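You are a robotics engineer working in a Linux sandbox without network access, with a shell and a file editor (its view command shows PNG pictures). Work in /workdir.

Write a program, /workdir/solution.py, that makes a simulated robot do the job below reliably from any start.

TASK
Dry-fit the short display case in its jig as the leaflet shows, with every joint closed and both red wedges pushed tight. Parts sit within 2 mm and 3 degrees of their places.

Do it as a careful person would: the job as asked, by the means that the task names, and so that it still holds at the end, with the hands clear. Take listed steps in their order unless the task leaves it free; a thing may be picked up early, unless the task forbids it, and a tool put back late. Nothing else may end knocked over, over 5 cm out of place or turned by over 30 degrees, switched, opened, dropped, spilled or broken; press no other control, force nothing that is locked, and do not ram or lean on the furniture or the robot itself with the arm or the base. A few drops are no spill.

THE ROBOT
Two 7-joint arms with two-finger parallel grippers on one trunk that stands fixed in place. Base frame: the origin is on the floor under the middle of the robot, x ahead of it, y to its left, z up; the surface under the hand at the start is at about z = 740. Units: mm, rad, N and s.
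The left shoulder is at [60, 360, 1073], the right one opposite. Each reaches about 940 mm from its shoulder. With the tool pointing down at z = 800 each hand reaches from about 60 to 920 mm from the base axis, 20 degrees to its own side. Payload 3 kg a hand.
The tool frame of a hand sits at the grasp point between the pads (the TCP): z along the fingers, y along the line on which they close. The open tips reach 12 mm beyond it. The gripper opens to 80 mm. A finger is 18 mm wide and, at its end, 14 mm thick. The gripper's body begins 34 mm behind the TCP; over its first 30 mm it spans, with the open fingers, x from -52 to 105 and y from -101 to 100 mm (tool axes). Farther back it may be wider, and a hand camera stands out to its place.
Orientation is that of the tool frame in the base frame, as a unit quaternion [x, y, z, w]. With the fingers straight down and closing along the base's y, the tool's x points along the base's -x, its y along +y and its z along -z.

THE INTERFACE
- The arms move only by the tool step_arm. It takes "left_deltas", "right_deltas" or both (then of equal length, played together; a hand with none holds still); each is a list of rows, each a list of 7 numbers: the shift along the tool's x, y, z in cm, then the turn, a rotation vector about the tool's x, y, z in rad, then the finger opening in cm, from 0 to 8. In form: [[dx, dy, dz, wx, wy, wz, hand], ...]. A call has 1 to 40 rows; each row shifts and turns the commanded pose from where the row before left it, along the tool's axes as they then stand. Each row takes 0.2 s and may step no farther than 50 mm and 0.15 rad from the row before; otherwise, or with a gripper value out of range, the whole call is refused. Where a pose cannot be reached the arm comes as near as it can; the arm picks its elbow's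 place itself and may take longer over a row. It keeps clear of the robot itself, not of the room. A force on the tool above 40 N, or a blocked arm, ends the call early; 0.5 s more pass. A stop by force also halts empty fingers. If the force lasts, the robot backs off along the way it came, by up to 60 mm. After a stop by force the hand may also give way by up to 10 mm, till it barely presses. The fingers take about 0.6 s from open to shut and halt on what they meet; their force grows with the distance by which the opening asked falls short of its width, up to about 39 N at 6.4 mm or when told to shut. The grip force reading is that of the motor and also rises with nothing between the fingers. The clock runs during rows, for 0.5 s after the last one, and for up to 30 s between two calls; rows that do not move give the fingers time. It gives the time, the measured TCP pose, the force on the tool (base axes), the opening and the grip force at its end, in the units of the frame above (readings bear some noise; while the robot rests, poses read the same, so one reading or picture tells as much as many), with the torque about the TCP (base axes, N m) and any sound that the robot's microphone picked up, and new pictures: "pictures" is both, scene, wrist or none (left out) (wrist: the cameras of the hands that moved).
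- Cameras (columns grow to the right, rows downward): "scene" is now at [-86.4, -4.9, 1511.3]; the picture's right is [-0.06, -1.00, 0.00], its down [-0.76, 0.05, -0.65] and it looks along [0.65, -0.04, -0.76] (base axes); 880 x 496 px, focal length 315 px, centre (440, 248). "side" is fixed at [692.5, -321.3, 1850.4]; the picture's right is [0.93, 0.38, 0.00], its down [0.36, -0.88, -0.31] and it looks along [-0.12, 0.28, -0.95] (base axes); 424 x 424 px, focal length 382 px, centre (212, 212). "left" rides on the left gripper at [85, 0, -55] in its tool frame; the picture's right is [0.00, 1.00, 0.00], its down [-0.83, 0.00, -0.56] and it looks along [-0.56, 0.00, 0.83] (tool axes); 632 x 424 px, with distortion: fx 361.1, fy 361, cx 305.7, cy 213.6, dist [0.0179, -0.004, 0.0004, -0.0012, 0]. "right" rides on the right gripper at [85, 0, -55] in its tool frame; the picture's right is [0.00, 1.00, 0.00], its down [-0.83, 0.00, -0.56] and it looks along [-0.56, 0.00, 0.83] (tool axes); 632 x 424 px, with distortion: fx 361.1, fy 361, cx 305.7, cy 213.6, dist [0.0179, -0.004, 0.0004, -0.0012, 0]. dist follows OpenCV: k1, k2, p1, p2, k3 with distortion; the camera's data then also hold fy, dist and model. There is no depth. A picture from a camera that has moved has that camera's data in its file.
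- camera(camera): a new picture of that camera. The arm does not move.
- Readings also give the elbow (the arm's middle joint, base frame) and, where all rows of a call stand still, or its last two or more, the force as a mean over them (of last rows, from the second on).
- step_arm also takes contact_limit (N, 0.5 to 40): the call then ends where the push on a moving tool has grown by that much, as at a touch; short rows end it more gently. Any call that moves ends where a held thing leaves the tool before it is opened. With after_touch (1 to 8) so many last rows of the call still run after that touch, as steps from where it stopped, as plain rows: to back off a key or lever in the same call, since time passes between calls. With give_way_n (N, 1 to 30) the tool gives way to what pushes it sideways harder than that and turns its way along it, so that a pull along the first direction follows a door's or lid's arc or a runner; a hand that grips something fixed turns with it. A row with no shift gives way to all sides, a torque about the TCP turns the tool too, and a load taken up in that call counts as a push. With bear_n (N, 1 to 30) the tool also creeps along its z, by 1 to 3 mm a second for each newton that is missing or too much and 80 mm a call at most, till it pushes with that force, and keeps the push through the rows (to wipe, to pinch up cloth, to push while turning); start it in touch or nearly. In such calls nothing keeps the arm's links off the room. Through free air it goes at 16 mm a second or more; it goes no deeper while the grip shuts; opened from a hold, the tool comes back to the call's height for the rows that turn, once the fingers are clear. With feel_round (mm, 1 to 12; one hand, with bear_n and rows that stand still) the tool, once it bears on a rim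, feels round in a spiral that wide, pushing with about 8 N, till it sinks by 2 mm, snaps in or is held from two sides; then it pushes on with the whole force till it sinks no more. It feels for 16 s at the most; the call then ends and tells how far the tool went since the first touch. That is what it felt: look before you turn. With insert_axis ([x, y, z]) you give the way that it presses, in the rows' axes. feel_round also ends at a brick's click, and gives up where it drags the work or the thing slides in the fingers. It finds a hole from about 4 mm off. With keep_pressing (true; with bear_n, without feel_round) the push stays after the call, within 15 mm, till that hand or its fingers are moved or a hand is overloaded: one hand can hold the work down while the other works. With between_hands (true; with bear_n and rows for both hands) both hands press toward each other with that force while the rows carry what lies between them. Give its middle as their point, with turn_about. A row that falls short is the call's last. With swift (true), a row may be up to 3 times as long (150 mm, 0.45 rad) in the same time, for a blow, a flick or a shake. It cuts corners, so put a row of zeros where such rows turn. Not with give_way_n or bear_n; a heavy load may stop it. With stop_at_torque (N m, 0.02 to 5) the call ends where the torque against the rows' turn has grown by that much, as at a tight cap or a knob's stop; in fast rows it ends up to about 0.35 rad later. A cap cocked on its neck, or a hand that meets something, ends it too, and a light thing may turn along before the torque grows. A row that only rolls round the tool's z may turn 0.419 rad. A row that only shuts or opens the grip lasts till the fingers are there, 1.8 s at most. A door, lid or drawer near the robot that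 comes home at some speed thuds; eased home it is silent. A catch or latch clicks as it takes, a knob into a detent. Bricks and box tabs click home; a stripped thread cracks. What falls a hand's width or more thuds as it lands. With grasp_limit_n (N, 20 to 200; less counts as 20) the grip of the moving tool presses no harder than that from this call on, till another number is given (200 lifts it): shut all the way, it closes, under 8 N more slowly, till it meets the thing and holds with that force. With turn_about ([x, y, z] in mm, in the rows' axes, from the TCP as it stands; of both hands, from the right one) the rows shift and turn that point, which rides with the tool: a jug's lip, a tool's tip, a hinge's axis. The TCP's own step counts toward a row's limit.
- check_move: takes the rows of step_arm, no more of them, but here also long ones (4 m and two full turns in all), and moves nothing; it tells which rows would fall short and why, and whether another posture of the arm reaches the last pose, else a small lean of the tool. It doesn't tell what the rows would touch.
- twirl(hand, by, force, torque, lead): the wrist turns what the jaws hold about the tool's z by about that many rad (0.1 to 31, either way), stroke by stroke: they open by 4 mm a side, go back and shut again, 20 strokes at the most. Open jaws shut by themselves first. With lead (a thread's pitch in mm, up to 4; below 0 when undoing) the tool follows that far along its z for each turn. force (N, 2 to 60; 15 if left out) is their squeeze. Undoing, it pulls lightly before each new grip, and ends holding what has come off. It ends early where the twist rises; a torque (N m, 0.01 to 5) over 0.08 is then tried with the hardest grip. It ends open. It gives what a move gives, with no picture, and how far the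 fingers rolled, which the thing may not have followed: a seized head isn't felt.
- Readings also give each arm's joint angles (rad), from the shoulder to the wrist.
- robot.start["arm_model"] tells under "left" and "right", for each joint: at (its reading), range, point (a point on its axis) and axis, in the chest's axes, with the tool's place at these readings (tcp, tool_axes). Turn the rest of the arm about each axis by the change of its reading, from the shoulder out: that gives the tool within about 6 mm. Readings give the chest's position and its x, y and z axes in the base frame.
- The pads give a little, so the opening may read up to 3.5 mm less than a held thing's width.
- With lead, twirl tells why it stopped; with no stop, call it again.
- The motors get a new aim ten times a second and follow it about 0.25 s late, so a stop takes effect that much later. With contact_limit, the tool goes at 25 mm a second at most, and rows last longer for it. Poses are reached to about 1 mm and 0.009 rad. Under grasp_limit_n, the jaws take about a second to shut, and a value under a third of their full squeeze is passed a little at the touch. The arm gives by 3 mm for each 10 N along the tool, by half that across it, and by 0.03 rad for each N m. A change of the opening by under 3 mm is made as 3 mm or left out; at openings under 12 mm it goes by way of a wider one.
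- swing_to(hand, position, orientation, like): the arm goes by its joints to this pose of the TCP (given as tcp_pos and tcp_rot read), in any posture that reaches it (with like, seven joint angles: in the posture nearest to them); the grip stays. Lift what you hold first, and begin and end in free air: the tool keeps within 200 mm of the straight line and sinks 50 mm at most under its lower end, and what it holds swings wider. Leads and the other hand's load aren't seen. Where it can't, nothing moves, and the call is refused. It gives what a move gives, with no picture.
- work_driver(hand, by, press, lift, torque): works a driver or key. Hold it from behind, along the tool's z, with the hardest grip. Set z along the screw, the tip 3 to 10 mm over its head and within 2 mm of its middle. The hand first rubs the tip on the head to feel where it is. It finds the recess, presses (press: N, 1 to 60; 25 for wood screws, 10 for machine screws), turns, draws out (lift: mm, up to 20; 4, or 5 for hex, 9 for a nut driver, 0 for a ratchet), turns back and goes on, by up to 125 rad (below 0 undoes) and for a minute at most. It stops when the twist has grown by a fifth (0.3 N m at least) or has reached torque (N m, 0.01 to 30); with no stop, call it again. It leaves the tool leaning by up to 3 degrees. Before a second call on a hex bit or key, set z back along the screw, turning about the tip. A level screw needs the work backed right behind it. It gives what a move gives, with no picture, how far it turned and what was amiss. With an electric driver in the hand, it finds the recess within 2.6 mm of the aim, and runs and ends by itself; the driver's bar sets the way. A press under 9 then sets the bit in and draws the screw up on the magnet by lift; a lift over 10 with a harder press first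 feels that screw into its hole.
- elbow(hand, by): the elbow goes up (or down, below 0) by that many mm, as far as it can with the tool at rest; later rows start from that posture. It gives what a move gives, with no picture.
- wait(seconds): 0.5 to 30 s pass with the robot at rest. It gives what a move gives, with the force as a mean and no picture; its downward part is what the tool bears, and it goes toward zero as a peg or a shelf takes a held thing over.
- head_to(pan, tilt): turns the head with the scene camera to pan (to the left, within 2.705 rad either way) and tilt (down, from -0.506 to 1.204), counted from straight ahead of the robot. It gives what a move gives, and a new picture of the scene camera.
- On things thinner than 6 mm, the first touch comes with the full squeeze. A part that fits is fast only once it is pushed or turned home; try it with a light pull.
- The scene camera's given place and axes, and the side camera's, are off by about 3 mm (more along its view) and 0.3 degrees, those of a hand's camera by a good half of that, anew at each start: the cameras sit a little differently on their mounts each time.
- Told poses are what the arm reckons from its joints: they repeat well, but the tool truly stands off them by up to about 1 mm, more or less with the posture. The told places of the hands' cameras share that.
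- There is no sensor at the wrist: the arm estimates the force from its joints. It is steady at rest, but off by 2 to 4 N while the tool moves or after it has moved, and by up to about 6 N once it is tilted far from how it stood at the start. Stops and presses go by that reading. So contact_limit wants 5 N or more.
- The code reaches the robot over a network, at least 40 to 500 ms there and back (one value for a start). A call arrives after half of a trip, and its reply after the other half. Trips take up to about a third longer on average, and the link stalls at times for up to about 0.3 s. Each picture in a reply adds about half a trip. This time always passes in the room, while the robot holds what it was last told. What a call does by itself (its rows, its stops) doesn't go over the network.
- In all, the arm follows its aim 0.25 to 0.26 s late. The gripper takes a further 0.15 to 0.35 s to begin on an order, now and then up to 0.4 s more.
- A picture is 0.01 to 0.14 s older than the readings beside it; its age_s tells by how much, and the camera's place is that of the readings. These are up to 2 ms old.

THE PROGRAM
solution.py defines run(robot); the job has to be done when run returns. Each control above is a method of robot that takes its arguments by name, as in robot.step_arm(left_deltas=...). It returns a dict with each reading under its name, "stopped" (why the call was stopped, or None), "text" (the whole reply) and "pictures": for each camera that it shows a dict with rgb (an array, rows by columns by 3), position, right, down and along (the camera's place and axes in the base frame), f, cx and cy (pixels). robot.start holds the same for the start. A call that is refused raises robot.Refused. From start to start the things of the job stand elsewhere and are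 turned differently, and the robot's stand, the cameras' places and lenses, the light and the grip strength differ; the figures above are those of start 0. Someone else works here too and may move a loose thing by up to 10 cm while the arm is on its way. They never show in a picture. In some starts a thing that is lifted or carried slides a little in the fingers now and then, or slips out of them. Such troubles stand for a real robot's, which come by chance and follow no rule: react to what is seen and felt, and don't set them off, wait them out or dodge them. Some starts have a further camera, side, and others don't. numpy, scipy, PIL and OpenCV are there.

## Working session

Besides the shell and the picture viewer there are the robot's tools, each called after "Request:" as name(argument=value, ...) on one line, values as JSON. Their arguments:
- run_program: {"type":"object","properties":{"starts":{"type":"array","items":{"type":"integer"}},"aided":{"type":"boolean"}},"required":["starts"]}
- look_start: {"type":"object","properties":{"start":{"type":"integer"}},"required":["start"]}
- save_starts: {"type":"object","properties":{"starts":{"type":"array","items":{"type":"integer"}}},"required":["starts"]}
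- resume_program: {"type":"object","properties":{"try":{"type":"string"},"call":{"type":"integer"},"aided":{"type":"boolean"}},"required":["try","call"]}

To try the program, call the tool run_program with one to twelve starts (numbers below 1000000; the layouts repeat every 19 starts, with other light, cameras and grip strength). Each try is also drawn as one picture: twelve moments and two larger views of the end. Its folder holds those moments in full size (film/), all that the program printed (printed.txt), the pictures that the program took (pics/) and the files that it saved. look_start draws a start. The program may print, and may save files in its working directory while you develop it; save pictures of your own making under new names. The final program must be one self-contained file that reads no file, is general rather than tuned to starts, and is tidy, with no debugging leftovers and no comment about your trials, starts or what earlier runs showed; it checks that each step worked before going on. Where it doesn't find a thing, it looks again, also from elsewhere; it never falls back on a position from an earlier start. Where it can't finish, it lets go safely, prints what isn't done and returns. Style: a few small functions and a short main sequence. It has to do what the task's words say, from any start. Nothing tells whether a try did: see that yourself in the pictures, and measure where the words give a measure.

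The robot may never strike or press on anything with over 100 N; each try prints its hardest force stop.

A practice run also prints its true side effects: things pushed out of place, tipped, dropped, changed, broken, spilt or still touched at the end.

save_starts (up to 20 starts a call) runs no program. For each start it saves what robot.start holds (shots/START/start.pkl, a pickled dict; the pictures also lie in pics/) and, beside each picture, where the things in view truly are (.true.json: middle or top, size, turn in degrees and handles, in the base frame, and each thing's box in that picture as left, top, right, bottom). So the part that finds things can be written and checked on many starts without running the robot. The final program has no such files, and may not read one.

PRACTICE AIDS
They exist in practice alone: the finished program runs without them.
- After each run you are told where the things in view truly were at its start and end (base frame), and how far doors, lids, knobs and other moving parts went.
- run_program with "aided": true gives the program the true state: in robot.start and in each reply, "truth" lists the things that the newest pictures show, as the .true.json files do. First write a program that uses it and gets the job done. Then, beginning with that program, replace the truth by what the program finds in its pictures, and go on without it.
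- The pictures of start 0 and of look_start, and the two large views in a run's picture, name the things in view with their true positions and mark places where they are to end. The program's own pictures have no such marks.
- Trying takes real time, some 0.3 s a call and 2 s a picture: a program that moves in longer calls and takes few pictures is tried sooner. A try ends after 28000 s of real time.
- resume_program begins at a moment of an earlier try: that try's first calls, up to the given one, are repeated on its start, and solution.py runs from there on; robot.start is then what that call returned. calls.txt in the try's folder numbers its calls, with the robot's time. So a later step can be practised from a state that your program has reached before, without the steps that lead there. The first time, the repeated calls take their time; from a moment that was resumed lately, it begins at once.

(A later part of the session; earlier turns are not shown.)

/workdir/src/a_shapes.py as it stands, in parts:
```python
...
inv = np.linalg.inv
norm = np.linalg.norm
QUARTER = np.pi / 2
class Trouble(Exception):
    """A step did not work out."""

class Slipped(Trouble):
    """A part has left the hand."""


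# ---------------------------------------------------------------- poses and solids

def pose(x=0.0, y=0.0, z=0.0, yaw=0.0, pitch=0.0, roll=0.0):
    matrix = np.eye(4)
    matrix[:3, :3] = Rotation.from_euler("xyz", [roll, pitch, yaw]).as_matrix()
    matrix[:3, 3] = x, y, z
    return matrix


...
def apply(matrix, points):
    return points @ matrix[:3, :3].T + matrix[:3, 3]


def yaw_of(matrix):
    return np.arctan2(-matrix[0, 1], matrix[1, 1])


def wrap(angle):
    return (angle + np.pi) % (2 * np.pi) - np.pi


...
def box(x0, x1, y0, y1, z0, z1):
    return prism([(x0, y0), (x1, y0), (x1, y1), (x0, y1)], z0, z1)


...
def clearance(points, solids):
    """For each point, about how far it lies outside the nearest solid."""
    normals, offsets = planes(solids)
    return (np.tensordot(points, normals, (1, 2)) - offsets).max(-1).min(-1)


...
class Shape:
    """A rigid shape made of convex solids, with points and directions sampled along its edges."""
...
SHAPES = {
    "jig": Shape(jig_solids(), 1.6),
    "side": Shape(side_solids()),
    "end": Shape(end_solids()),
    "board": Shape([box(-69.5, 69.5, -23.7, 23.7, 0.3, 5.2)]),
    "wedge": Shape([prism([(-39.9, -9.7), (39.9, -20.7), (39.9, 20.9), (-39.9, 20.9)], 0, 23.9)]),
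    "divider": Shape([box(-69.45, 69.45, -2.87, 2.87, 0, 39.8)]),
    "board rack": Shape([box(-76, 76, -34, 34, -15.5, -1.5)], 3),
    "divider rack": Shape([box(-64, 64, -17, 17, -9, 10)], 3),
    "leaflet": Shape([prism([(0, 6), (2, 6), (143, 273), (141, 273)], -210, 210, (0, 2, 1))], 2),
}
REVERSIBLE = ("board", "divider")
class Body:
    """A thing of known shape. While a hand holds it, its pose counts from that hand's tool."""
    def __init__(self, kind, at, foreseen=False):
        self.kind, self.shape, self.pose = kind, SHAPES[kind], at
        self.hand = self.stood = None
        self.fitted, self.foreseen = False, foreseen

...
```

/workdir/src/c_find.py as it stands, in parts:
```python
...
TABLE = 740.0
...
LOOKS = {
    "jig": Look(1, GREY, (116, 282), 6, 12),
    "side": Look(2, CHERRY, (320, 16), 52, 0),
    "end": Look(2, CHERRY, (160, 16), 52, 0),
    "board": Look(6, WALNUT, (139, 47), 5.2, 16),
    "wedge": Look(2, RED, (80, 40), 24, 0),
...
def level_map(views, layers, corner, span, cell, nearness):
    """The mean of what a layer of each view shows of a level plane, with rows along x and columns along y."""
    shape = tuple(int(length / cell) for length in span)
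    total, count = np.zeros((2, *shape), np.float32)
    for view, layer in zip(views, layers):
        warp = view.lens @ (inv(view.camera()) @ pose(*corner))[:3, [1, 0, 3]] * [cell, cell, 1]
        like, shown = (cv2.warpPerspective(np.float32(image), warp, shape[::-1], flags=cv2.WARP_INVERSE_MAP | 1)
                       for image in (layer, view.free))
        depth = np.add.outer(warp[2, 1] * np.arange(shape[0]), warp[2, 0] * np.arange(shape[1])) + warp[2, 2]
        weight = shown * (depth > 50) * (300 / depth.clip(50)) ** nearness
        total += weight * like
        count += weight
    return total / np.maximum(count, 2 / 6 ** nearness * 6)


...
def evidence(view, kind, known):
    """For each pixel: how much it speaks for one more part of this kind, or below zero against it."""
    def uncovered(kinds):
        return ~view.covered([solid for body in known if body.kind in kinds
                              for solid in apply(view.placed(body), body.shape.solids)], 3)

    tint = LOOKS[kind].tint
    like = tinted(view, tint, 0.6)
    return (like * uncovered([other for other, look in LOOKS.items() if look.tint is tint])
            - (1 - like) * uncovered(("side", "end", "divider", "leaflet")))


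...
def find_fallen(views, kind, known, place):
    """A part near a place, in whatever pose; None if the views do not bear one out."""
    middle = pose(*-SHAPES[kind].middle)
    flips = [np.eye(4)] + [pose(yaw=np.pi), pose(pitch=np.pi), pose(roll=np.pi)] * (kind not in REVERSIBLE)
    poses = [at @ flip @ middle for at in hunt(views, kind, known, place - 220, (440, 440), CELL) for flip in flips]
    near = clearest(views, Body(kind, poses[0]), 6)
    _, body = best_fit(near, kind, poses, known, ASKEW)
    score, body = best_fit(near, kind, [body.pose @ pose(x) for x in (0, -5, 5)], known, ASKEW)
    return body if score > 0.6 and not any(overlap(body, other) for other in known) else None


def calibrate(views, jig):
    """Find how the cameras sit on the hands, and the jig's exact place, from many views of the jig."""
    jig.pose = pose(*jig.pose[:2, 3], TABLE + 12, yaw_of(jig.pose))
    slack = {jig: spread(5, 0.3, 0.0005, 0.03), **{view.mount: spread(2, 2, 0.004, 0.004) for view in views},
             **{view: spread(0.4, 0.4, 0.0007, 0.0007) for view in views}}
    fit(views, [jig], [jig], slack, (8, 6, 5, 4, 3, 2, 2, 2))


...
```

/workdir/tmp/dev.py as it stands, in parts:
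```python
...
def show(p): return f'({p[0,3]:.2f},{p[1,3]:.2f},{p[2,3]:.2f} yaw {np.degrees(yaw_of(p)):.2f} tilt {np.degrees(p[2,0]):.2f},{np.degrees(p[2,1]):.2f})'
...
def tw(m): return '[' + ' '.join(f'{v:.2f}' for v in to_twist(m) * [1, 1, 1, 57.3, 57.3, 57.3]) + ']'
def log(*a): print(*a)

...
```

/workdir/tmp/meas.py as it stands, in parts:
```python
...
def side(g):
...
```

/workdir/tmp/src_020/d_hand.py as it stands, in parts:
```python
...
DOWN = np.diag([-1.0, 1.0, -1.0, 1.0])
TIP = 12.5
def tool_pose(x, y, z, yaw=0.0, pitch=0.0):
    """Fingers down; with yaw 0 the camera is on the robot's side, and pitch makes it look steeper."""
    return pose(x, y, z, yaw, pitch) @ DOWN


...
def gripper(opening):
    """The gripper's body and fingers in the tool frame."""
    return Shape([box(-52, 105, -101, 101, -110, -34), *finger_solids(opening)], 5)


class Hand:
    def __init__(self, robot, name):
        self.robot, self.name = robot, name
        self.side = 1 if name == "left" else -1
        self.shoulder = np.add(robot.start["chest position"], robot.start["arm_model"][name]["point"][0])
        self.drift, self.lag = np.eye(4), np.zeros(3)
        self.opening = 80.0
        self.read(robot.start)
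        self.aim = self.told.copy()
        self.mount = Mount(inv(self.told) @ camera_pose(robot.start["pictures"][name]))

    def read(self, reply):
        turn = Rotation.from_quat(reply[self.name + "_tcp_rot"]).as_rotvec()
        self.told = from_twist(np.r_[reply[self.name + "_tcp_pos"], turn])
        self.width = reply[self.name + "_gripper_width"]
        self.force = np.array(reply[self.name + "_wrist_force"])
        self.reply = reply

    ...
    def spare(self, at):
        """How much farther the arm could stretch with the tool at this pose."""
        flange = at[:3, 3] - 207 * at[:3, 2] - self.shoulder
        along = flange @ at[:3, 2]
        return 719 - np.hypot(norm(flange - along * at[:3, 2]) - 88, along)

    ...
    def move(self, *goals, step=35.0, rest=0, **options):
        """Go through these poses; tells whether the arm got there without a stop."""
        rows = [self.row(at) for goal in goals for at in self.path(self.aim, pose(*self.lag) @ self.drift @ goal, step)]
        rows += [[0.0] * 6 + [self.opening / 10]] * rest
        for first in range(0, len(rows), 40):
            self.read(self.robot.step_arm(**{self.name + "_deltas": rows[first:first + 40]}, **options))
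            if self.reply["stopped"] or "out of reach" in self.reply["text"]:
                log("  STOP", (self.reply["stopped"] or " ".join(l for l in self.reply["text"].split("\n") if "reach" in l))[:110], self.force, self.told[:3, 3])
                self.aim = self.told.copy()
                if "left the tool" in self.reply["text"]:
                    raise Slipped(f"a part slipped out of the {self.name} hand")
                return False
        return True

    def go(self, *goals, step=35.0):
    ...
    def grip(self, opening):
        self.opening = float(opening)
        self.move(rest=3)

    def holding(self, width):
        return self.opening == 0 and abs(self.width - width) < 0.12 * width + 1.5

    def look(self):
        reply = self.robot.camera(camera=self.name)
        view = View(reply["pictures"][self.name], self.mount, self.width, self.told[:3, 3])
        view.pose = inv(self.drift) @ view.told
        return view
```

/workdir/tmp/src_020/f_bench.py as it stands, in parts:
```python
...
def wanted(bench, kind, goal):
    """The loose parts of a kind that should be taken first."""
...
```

View /workdir/tmp/a.png

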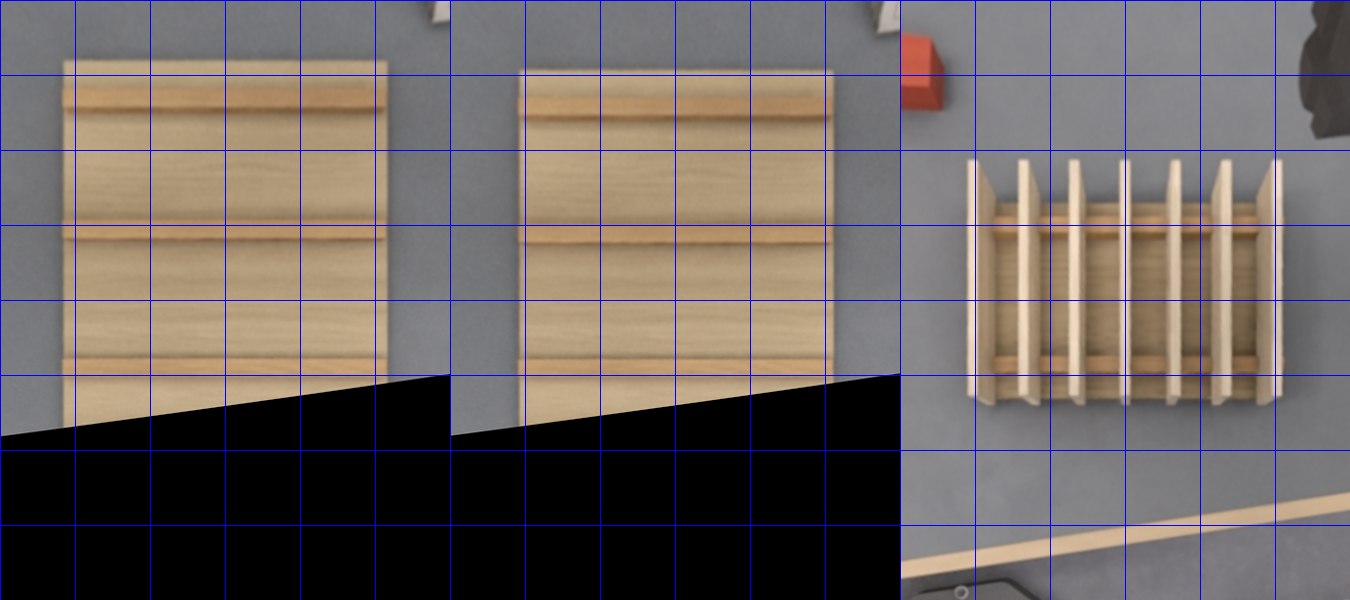

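```bash
cd /workdir; python - <<'E'
def sub(p,a,b):
    s=open(p).read(); assert s.count(a)==1,(p,a,s.count(a)); open(p,'w').write(s.replace(a,b))
A='/workdir/src/a_shapes.py'
sub(A,'''    "board rack": Shape([box(-76, 76, -34, 34, -15.5, -1.5)], 3),
    "divider rack": Shape([box(-64, 64, -17, 17, -9, 10)], 3),
''','''    "board rack": Shape([box(-160, 160, -108, 108, 0, 6)]
                        + [box(x - 5, x + 5, -105, 105, 6, 15) for x in (-131, -44, 44, 131)], 2),
    "divider rack": Shape([box(-65, 65, -106, 106, 0, 9)] + [box(x - 5, x + 5, -103, 103, 9, 20) for x in (-47, 47)], 2),
''')
sub(A,"        self.hand = self.stood = None\n","        self.hand = self.way = None\n")
C='/workdir/src/c_find.py'
sub(C,'''    return (like * uncovered([other for other, look in LOOKS.items() if look.tint is tint])
''','''    return (like * uncovered(["leaflet"] + [other for other, look in LOOKS.items() if look.tint is tint])
''')
sub(C,"    return total / np.maximum(count, 2 / 6 ** nearness * 6)\n","    return total / np.maximum(count, 1.5 if nearness == 1 else 1e-6)\n")
sub(C,'''    return body if score > 0.6''','''    if kind in REVERSIBLE and body.pose[2, 2] < 0:
        body.pose = body.pose @ inv(middle) @ pose(roll=np.pi) @ middle
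    log("  fallen", kind, show(body.pose), round(score, 2))
    return body if score > 0.6''')
sub(C,'''def calibrate(''','''def rack_under(parts):
    """The rack in which these parts lie, side by side."""
    yaw = np.median([wrap(2 * yaw_of(part.pose)) / 2 for part in parts])
    return Body(parts[0].kind + " rack", pose(*np.mean([part.pose[:2, 3] for part in parts], 0), TABLE, yaw))


def calibrate(''')
D='/workdir/src/d_hand.py'
sub(D,'''        self.opening = 80.0
        self.read''','''        self.opening, self.load = 80.0, None
        self.read''')
sub(D,'''            if self.reply["stopped"] or "out of reach" in self.reply["text"]:
                log("  STOP", (self.reply["stopped"] or " ".join(l for l in self.reply["text"].split("\\n") if "reach" in l))[:110], self.force, self.told[:3, 3])
                self.aim = self.told.copy()
                if "left the tool" in self.reply["text"]:
                    raise Slipped(f"a part slipped out of the {self.name} hand")
                return False
''','''            stopped = self.reply["stopped"] or "out of reach" in self.reply["text"]
            if stopped:
                log("  STOP", (self.reply["stopped"] or " ".join(l for l in self.reply["text"].split("\\n") if "reach" in l))[:110], self.force, self.told[:3, 3])
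                self.aim = self.told.copy()
            if self.load and ("left the tool" in self.reply["text"] or not self.holding(self.load)):
                self.load = None
                raise Trouble(f"a part slipped out of the {self.name} hand")
            if stopped:
                return False
''')
sub(D,'''        self.opening = float(opening)
''','''        self.opening, self.load = float(opening), None
''')
sub(D,"        return self.opening == 0 and abs(","        return abs(")
sub(A,'''

class Slipped(Trouble):
    """A part has left the hand."""
''','')
E
cat > src/e_plan.py <<'E'

# ---------------------------------------------------------------- choosing a grasp

# Width across the pads and the play to open with; the pads' line in the part's frame; and the choices of
# height, of place along the part, of pitch in the pads, and of tipping or twisting the part as they close.
Grip = namedtuple("Grip", "width play line heights offsets pitches tips twists")
LEANS = np.radians([0, -10, 10, -20, 20, -26, 26])
TIPS = np.radians([0, -6, 6, -12, 12, -17, 17, -22, 22])
GRIPS = {
    "side": Grip(16, 10, pose(), (43, 50), (0, -36, 36, -72, 72), LEANS[:5], TIPS, (0,)),
    "end": Grip(16, 10, pose(), (43, 50), (0, -30, 30), LEANS[:5], TIPS, (0,)),
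    "board": Grip(47.6, 10, pose(), (14.3,), (-64, 64), (0,), (0,), (0,)),
    "wedge": Grip(38, 10, pose(y=2.8, yaw=-0.07), (23, 29), (0, -18, 18), np.r_[LEANS[:5], -0.52, 0.52], TIPS[:5],
                  (0, -0.25, 0.25, -0.5, 0.5)),
    "divider": Grip(5.8, 8, pose(), (34,), (0, -20, 20, -40, 40), LEANS[:5], (0,), (0,)),
}

EASY, DEAR, HOPELESS = 45, 70, 1000

# The tool's pose in a part's frame as it is held and as it is picked, the face of the part that is down,
# the width between the pads and the opening to pick it with.
Way = namedtuple("Way", "hold pick face width opening cost")
Grasp = namedtuple("Grasp", "hand part way goal cost")


def section(kind, face):
    """The width and height of a part that lies on one of its four long faces, of which 0 is its proper foot."""
    return (GRIPS[kind].width, SHAPES[kind].high[2])[::-1 if face % 2 else 1]


def sole(kind, face):
    """The middle of that face in the part's frame, with z into the part."""
    line = GRIPS[kind].line if face else pose()
    return line @ pose(z=SHAPES[kind].high[2] / 2, roll=face * QUARTER) @ pose(z=-section(kind, face)[1] / 2)


def uprightness(part, face=0):
    return (part.pose @ sole(part.kind, face))[2, 2]


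def ways_of(grip, kind, face):
    """The ways to hold a part between the pads that a grip's choices give."""
    ways, top = [], section(kind, face)[1]
    for height, offset, pitch, tip, twist, turn in product(*grip[3:], (0, np.pi)):
        hold = grip.line @ tool_pose(offset, 0, height, turn, pitch)
        depth, slant = top - height + TIP, grip.width / 2 * abs(np.tan(tip))
        pivot = grip.line @ pose(offset, 0, top - depth / 2)
        rise = max(slant - (top - depth / 2) * (1 - np.cos(tip)), 0)
        pick = pivot @ pose(z=rise, yaw=twist, roll=tip) @ inv(pivot) @ hold
        opening = grip.width / np.cos(tip) / np.cos(twist) + depth * abs(np.tan(tip)) + 22 * abs(np.tan(twist))
        cost = height - grip.heights[0] + 0.4 * abs(offset) + 100 * abs(pitch) + 120 * abs(tip) + 80 * abs(twist)
        if depth - slant - rise > 2.5:
            ways += [Way(pose(yaw=flip) @ hold, pick, face, grip.width, round(opening + grip.play), cost)
                     for flip in ((0, np.pi) if kind in REVERSIBLE and not face else (0,))]
    return ways


@lru_cache(None)
def holds(kind):
    """The ways to hold a part for fitting it."""
    return ways_of(GRIPS[kind], kind, 0)


@lru_cache(None)
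def rescue_holds(kind, face):
    """The ways to hold a part that has fallen on this face, some of them with little play."""
    (width, top), far = section(kind, face), min(SHAPES[kind].high[0] - 7, 56)
    low = max(top - 9, 14.3)
    grip = Grip(width, 10, sole(kind, face) if face else GRIPS[kind].line, (low, low + 1.2, low + 6, top + 8.5),
                far * np.array([0, -0.5, 0.5, -1, 1]), LEANS, TIPS[:5], (0,))
    ways = ways_of(grip, kind, face)
    return ways + [way._replace(opening=way.opening - 6, cost=way.cost + 20) for way in ways]


def gap(shape, at, bodies, least=10.0):
    """The distance between a shape at this pose and the bodies, where it is under the least one given."""
    points = apply(at, shape.points)
    low, high = points.min(0) - least, points.max(0) + least
    for body in bodies:
        solids = body.solids()
        if (solids.min((0, 1)) < high).all() and (solids.max((0, 1)) > low).all():
            least = min(least, clearance(points, solids).min(),
                        clearance(apply(inv(at) @ body.pose, body.shape.points[::5]), shape.solids).min())
    return least


def room(opening, at, bodies):
    """How far the gripper keeps from the bodies and the table."""
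    shape = gripper(opening)
    height = apply(at, shape.solids)[..., 2].min() - TABLE + 0.6
    return gap(shape, at, bodies, min(height, 10)) if height > 0 else height


def strain(hand, at, spare):
    """A cost for working near the arm's limits, and an endless one beyond them."""
    left, roll = hand.spare(at) - spare, np.degrees(abs(hand.roll(at)))
    return np.inf if left < 0 or roll > 155 or at[2, 2] > -0.65 else max(30 - left, 0) + max(roll - 100, 0) / 3


def can_pick(part, way, others):
    """Whether the gripper has room round a part."""
    return (clearance(apply(inv(way.hold), part.shape.points), gripper(way.opening).solids[:1]).min() > 2
            and room(way.opening, part.pose @ way.pick, others) > 2)


def can_put(way, goal, others):
    """Whether the gripper has room to let a part go at a pose."""
    return room(round(way.width + 8), goal @ way.hold, others) > 0.5


def plan(hands, parts, ways, goal, bodies, dearest=HOPELESS):
    """The cheapest grasp that brings one of the parts to a pose, or just lifts it, if there is any."""
    options = []
    for hand, part, way in product(hands, parts, [way for way in ways if way.cost < dearest]):
        cost = way.cost + strain(hand, part.pose @ way.pick, 6)
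        if cost < dearest and goal is not None:
            cost += strain(hand, goal @ way.hold, 14)
            cost += 3 * abs(yaw_of(goal @ way.hold)) + 0.01 * norm((part.pose - goal)[:2, 3])
        if cost < dearest:
            options.append(Grasp(hand, part, way, goal, cost))
    for grasp in sorted(options, key=price):
        others = [body for body in bodies if body is not grasp.part]
        if can_pick(grasp.part, grasp.way, others) and (goal is None or can_put(grasp.way, goal, others)):
            return grasp
    return None


def price(grasp):
    return grasp.cost if grasp else HOPELESS


def taking_way(kind, given):
    """A way for the other hand to take a held part over, a quarter turn nearer to upright; None if there is none."""
    faces = (0,) if given.face % 2 else (1, 3)
    giver = gripper(round(given.width + 20))
    for way in sorted((way for face in faces for way in rescue_holds(kind, face)), key=lambda way: way.cost):
        between, taker = inv(given.hold) @ way.hold, gripper(round(way.width + 20))
        if (way.pick == way.hold).all() or norm(way.pick - way.hold) < 1e-6:
            if (between[0, 0] < 0 and abs(between[0, 3]) > 25 and room(80, pose(z=TABLE) @ inv(sole(kind, way.face)) @ way.hold, []) > 2
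                    and clearance(apply(between, taker.points), giver.solids).min() > 1):
                return way
    return None


@lru_cache(None)
def handovers(kind, face):
    """The holds of a fallen part that leave room for the other hand, each with that hand's way."""
    ways = [way for way in rescue_holds(kind, face) if way.hold[0, 3] * way.hold[0, 0] > 0.7 * min(SHAPES[kind].high[0] - 7, 56)]
    takers = {}
    for way in ways:
        if way.hold.tobytes() not in takers:
            takers[way.hold.tobytes()] = taking_way(kind, way)
    return [way for way in ways if takers[way.hold.tobytes()]]


def spots(part, face, others, area):
    """Free places to stand a part on this face within an area of the table, the least changed first."""
    near = part.pose @ sole(part.kind, face)
    changes = product((0, 20, 45, 80, 130, 190, 260, 340, 430), np.radians(range(0, 360, 30)),
                      (0, -0.5, 0.5, -1.2, 1.2, -1.8, 1.8))
    for reach, way, turn in sorted(changes, key=lambda change: change[0] + 60 * abs(change[2])):
        at = pose(*near[:2, 3] + [reach * np.cos(way), reach * np.sin(way)], TABLE, yaw_of(near) + turn)
        at = at @ inv(sole(part.kind, face))
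        corners = apply(at, box(*np.c_[part.shape.low, part.shape.high].ravel()))[:, :2]
        if (reach or not way) and all(cv2.pointPolygonTest(area, tuple(corner), False) > 0 for corner in corners):
            if gap(part.shape, at, others) > 8:
                yield at


def removal(hands, part, suits, bodies, area):
    """A grasp that takes a part to the nearest free place that suits."""
    others = [body for body in bodies if body is not part]
    standing = [body for body in others if not body.foreseen]
    lift = plan(hands, [part], holds(part.kind), None, standing)
    if lift is None:
        return None
    ways = [way for way in holds(part.kind) if way.cost < lift.cost + 25
            and min(strain(hand, part.pose @ way.pick, 6) for hand in hands) < np.inf and can_pick(part, way, standing)]
    for spot in spots(part, 0, others, area):
        grasp = plan(hands, [part], ways, spot, standing, lift.cost + 25)
        if grasp and suits(Body(part.kind, spot), others):
            return grasp
    return None


def rearrangement(hands, wanted, goal, bodies, area):
    """The easiest move of a loose part that helps to fetch one of the wanted parts: of itself or of one in its way."""
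    ways, standing = holds(wanted[0].kind), [body for body in bodies if not body.foreseen]

    def handy(moved, others):
        return plan(hands, [moved], ways, goal, [body for body in others if not body.foreseen], EASY)

    def aside(moved, others):
        return (gap(moved.shape, moved.pose, wanted, 110) >= 110
                and plan(hands, [moved], holds(moved.kind), None, others, EASY))

    lift = price(plan(hands, wanted, ways, None, standing))
    moves = [removal(hands, part, handy, bodies, area) for part in wanted if part.kind not in REVERSIBLE]
    for part in standing if lift > EASY else ():
        if part.kind in ("side", "end", "wedge") and not part.fitted and gap(part.shape, part.pose, wanted, 110) < 110:
            if part not in wanted and price(plan(hands, wanted, ways, None, [body for body in standing if body is not part])) < lift - 15:
                moves.append(removal(hands, part, aside, bodies, area))
    return min(moves, key=price, default=None)
E
cat > tmp/t16.py <<'E'
exec(open('/workdir/tmp/dev.py').read())
for kind in GRIPS:
    for face in (1,2,3):
        if face==2 and kind in REVERSIBLE: continue
        t=time.time(); H=handovers(kind,face)
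        print(kind,face,len(rescue_holds(kind,face)),len(H),round(time.time()-t,1))
        for w in sorted(H,key=lambda w:w.cost)[:1]:
            tk=taking_way(kind,w); print('   ',round(w.cost),tw(inv(sole(kind,face))@w.hold@DOWN),'->',tk.face,round(tk.cost),tw(inv(sole(kind,tk.face))@tk.hold@DOWN))
E
OMP_NUM_THREADS=1 python tmp/t16.py
```

```text
side 1 1680 240 5.6
    22 [-56.00 0.00 14.30 0.00 0.00 0.00] -> 0 22 [56.00 0.00 43.00 0.00 0.00 180.01]
side 2 2520 372 7.8
    22 [-56.00 -0.00 43.00 0.00 0.00 0.00] -> 1 22 [56.00 0.00 14.30 0.00 0.00 180.01]
side 3 1680 240 5.4
    22 [-56.00 0.00 14.30 0.00 0.00 0.00] -> 0 22 [56.00 0.00 43.00 0.00 0.00 180.01]
end 1 1680 240 5.5
    22 [-56.00 0.00 14.30 0.00 0.00 0.00] -> 0 22 [56.00 0.00 43.00 0.00 0.00 180.01]
end 2 2520 372 8.6
    22 [-56.00 -0.00 43.00 0.00 0.00 0.00] -> 1 22 [56.00 0.00 14.30 0.00 0.00 180.01]
end 3 1680 240 5.3
    22 [-56.00 0.00 14.30 0.00 0.00 0.00] -> 0 22 [56.00 0.00 43.00 0.00 0.00 180.01]
board 1 2800 320 1.4
    22 [-56.00 0.00 38.60 0.00 0.00 0.00] -> 0 22 [56.00 0.00 13.70 0.00 0.00 180.01]
board 3 2800 320 1.3
    22 [-56.00 0.00 38.60 0.00 0.00 0.00] -> 0 22 [56.00 0.00 13.70 0.00 0.00 180.01]
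wedge 1 2240 64 7.4
    59 [-32.90 0.00 29.00 0.00 -26.00 -0.00] -> 0 65 [32.82 0.50 20.90 39.61 -1.39 171.59]
wedge 2 2240 64 16.1
    59 [-32.90 -0.00 14.90 -0.00 -26.00 0.00] -> 1 59 [32.90 0.00 29.00 40.49 -0.00 175.40]
wedge 3 2240 64 7.8
    59 [-32.90 0.00 29.00 0.00 -26.00 0.00] -> 0 65 [32.82 0.50 20.90 39.61 -1.39 171.59]
divider 1 420 60 3.3
    22 [-56.00 0.00 14.30 0.00 0.00 0.00] -> 0 22 [56.00 0.00 30.80 0.00 0.00 180.01]
divider 3 420 60 2.8
    22 [-56.00 0.00 14.30 0.00 0.00 0.00] -> 0 22 [56.00 0.00 30.80 0.00 0.00 180.01]
```

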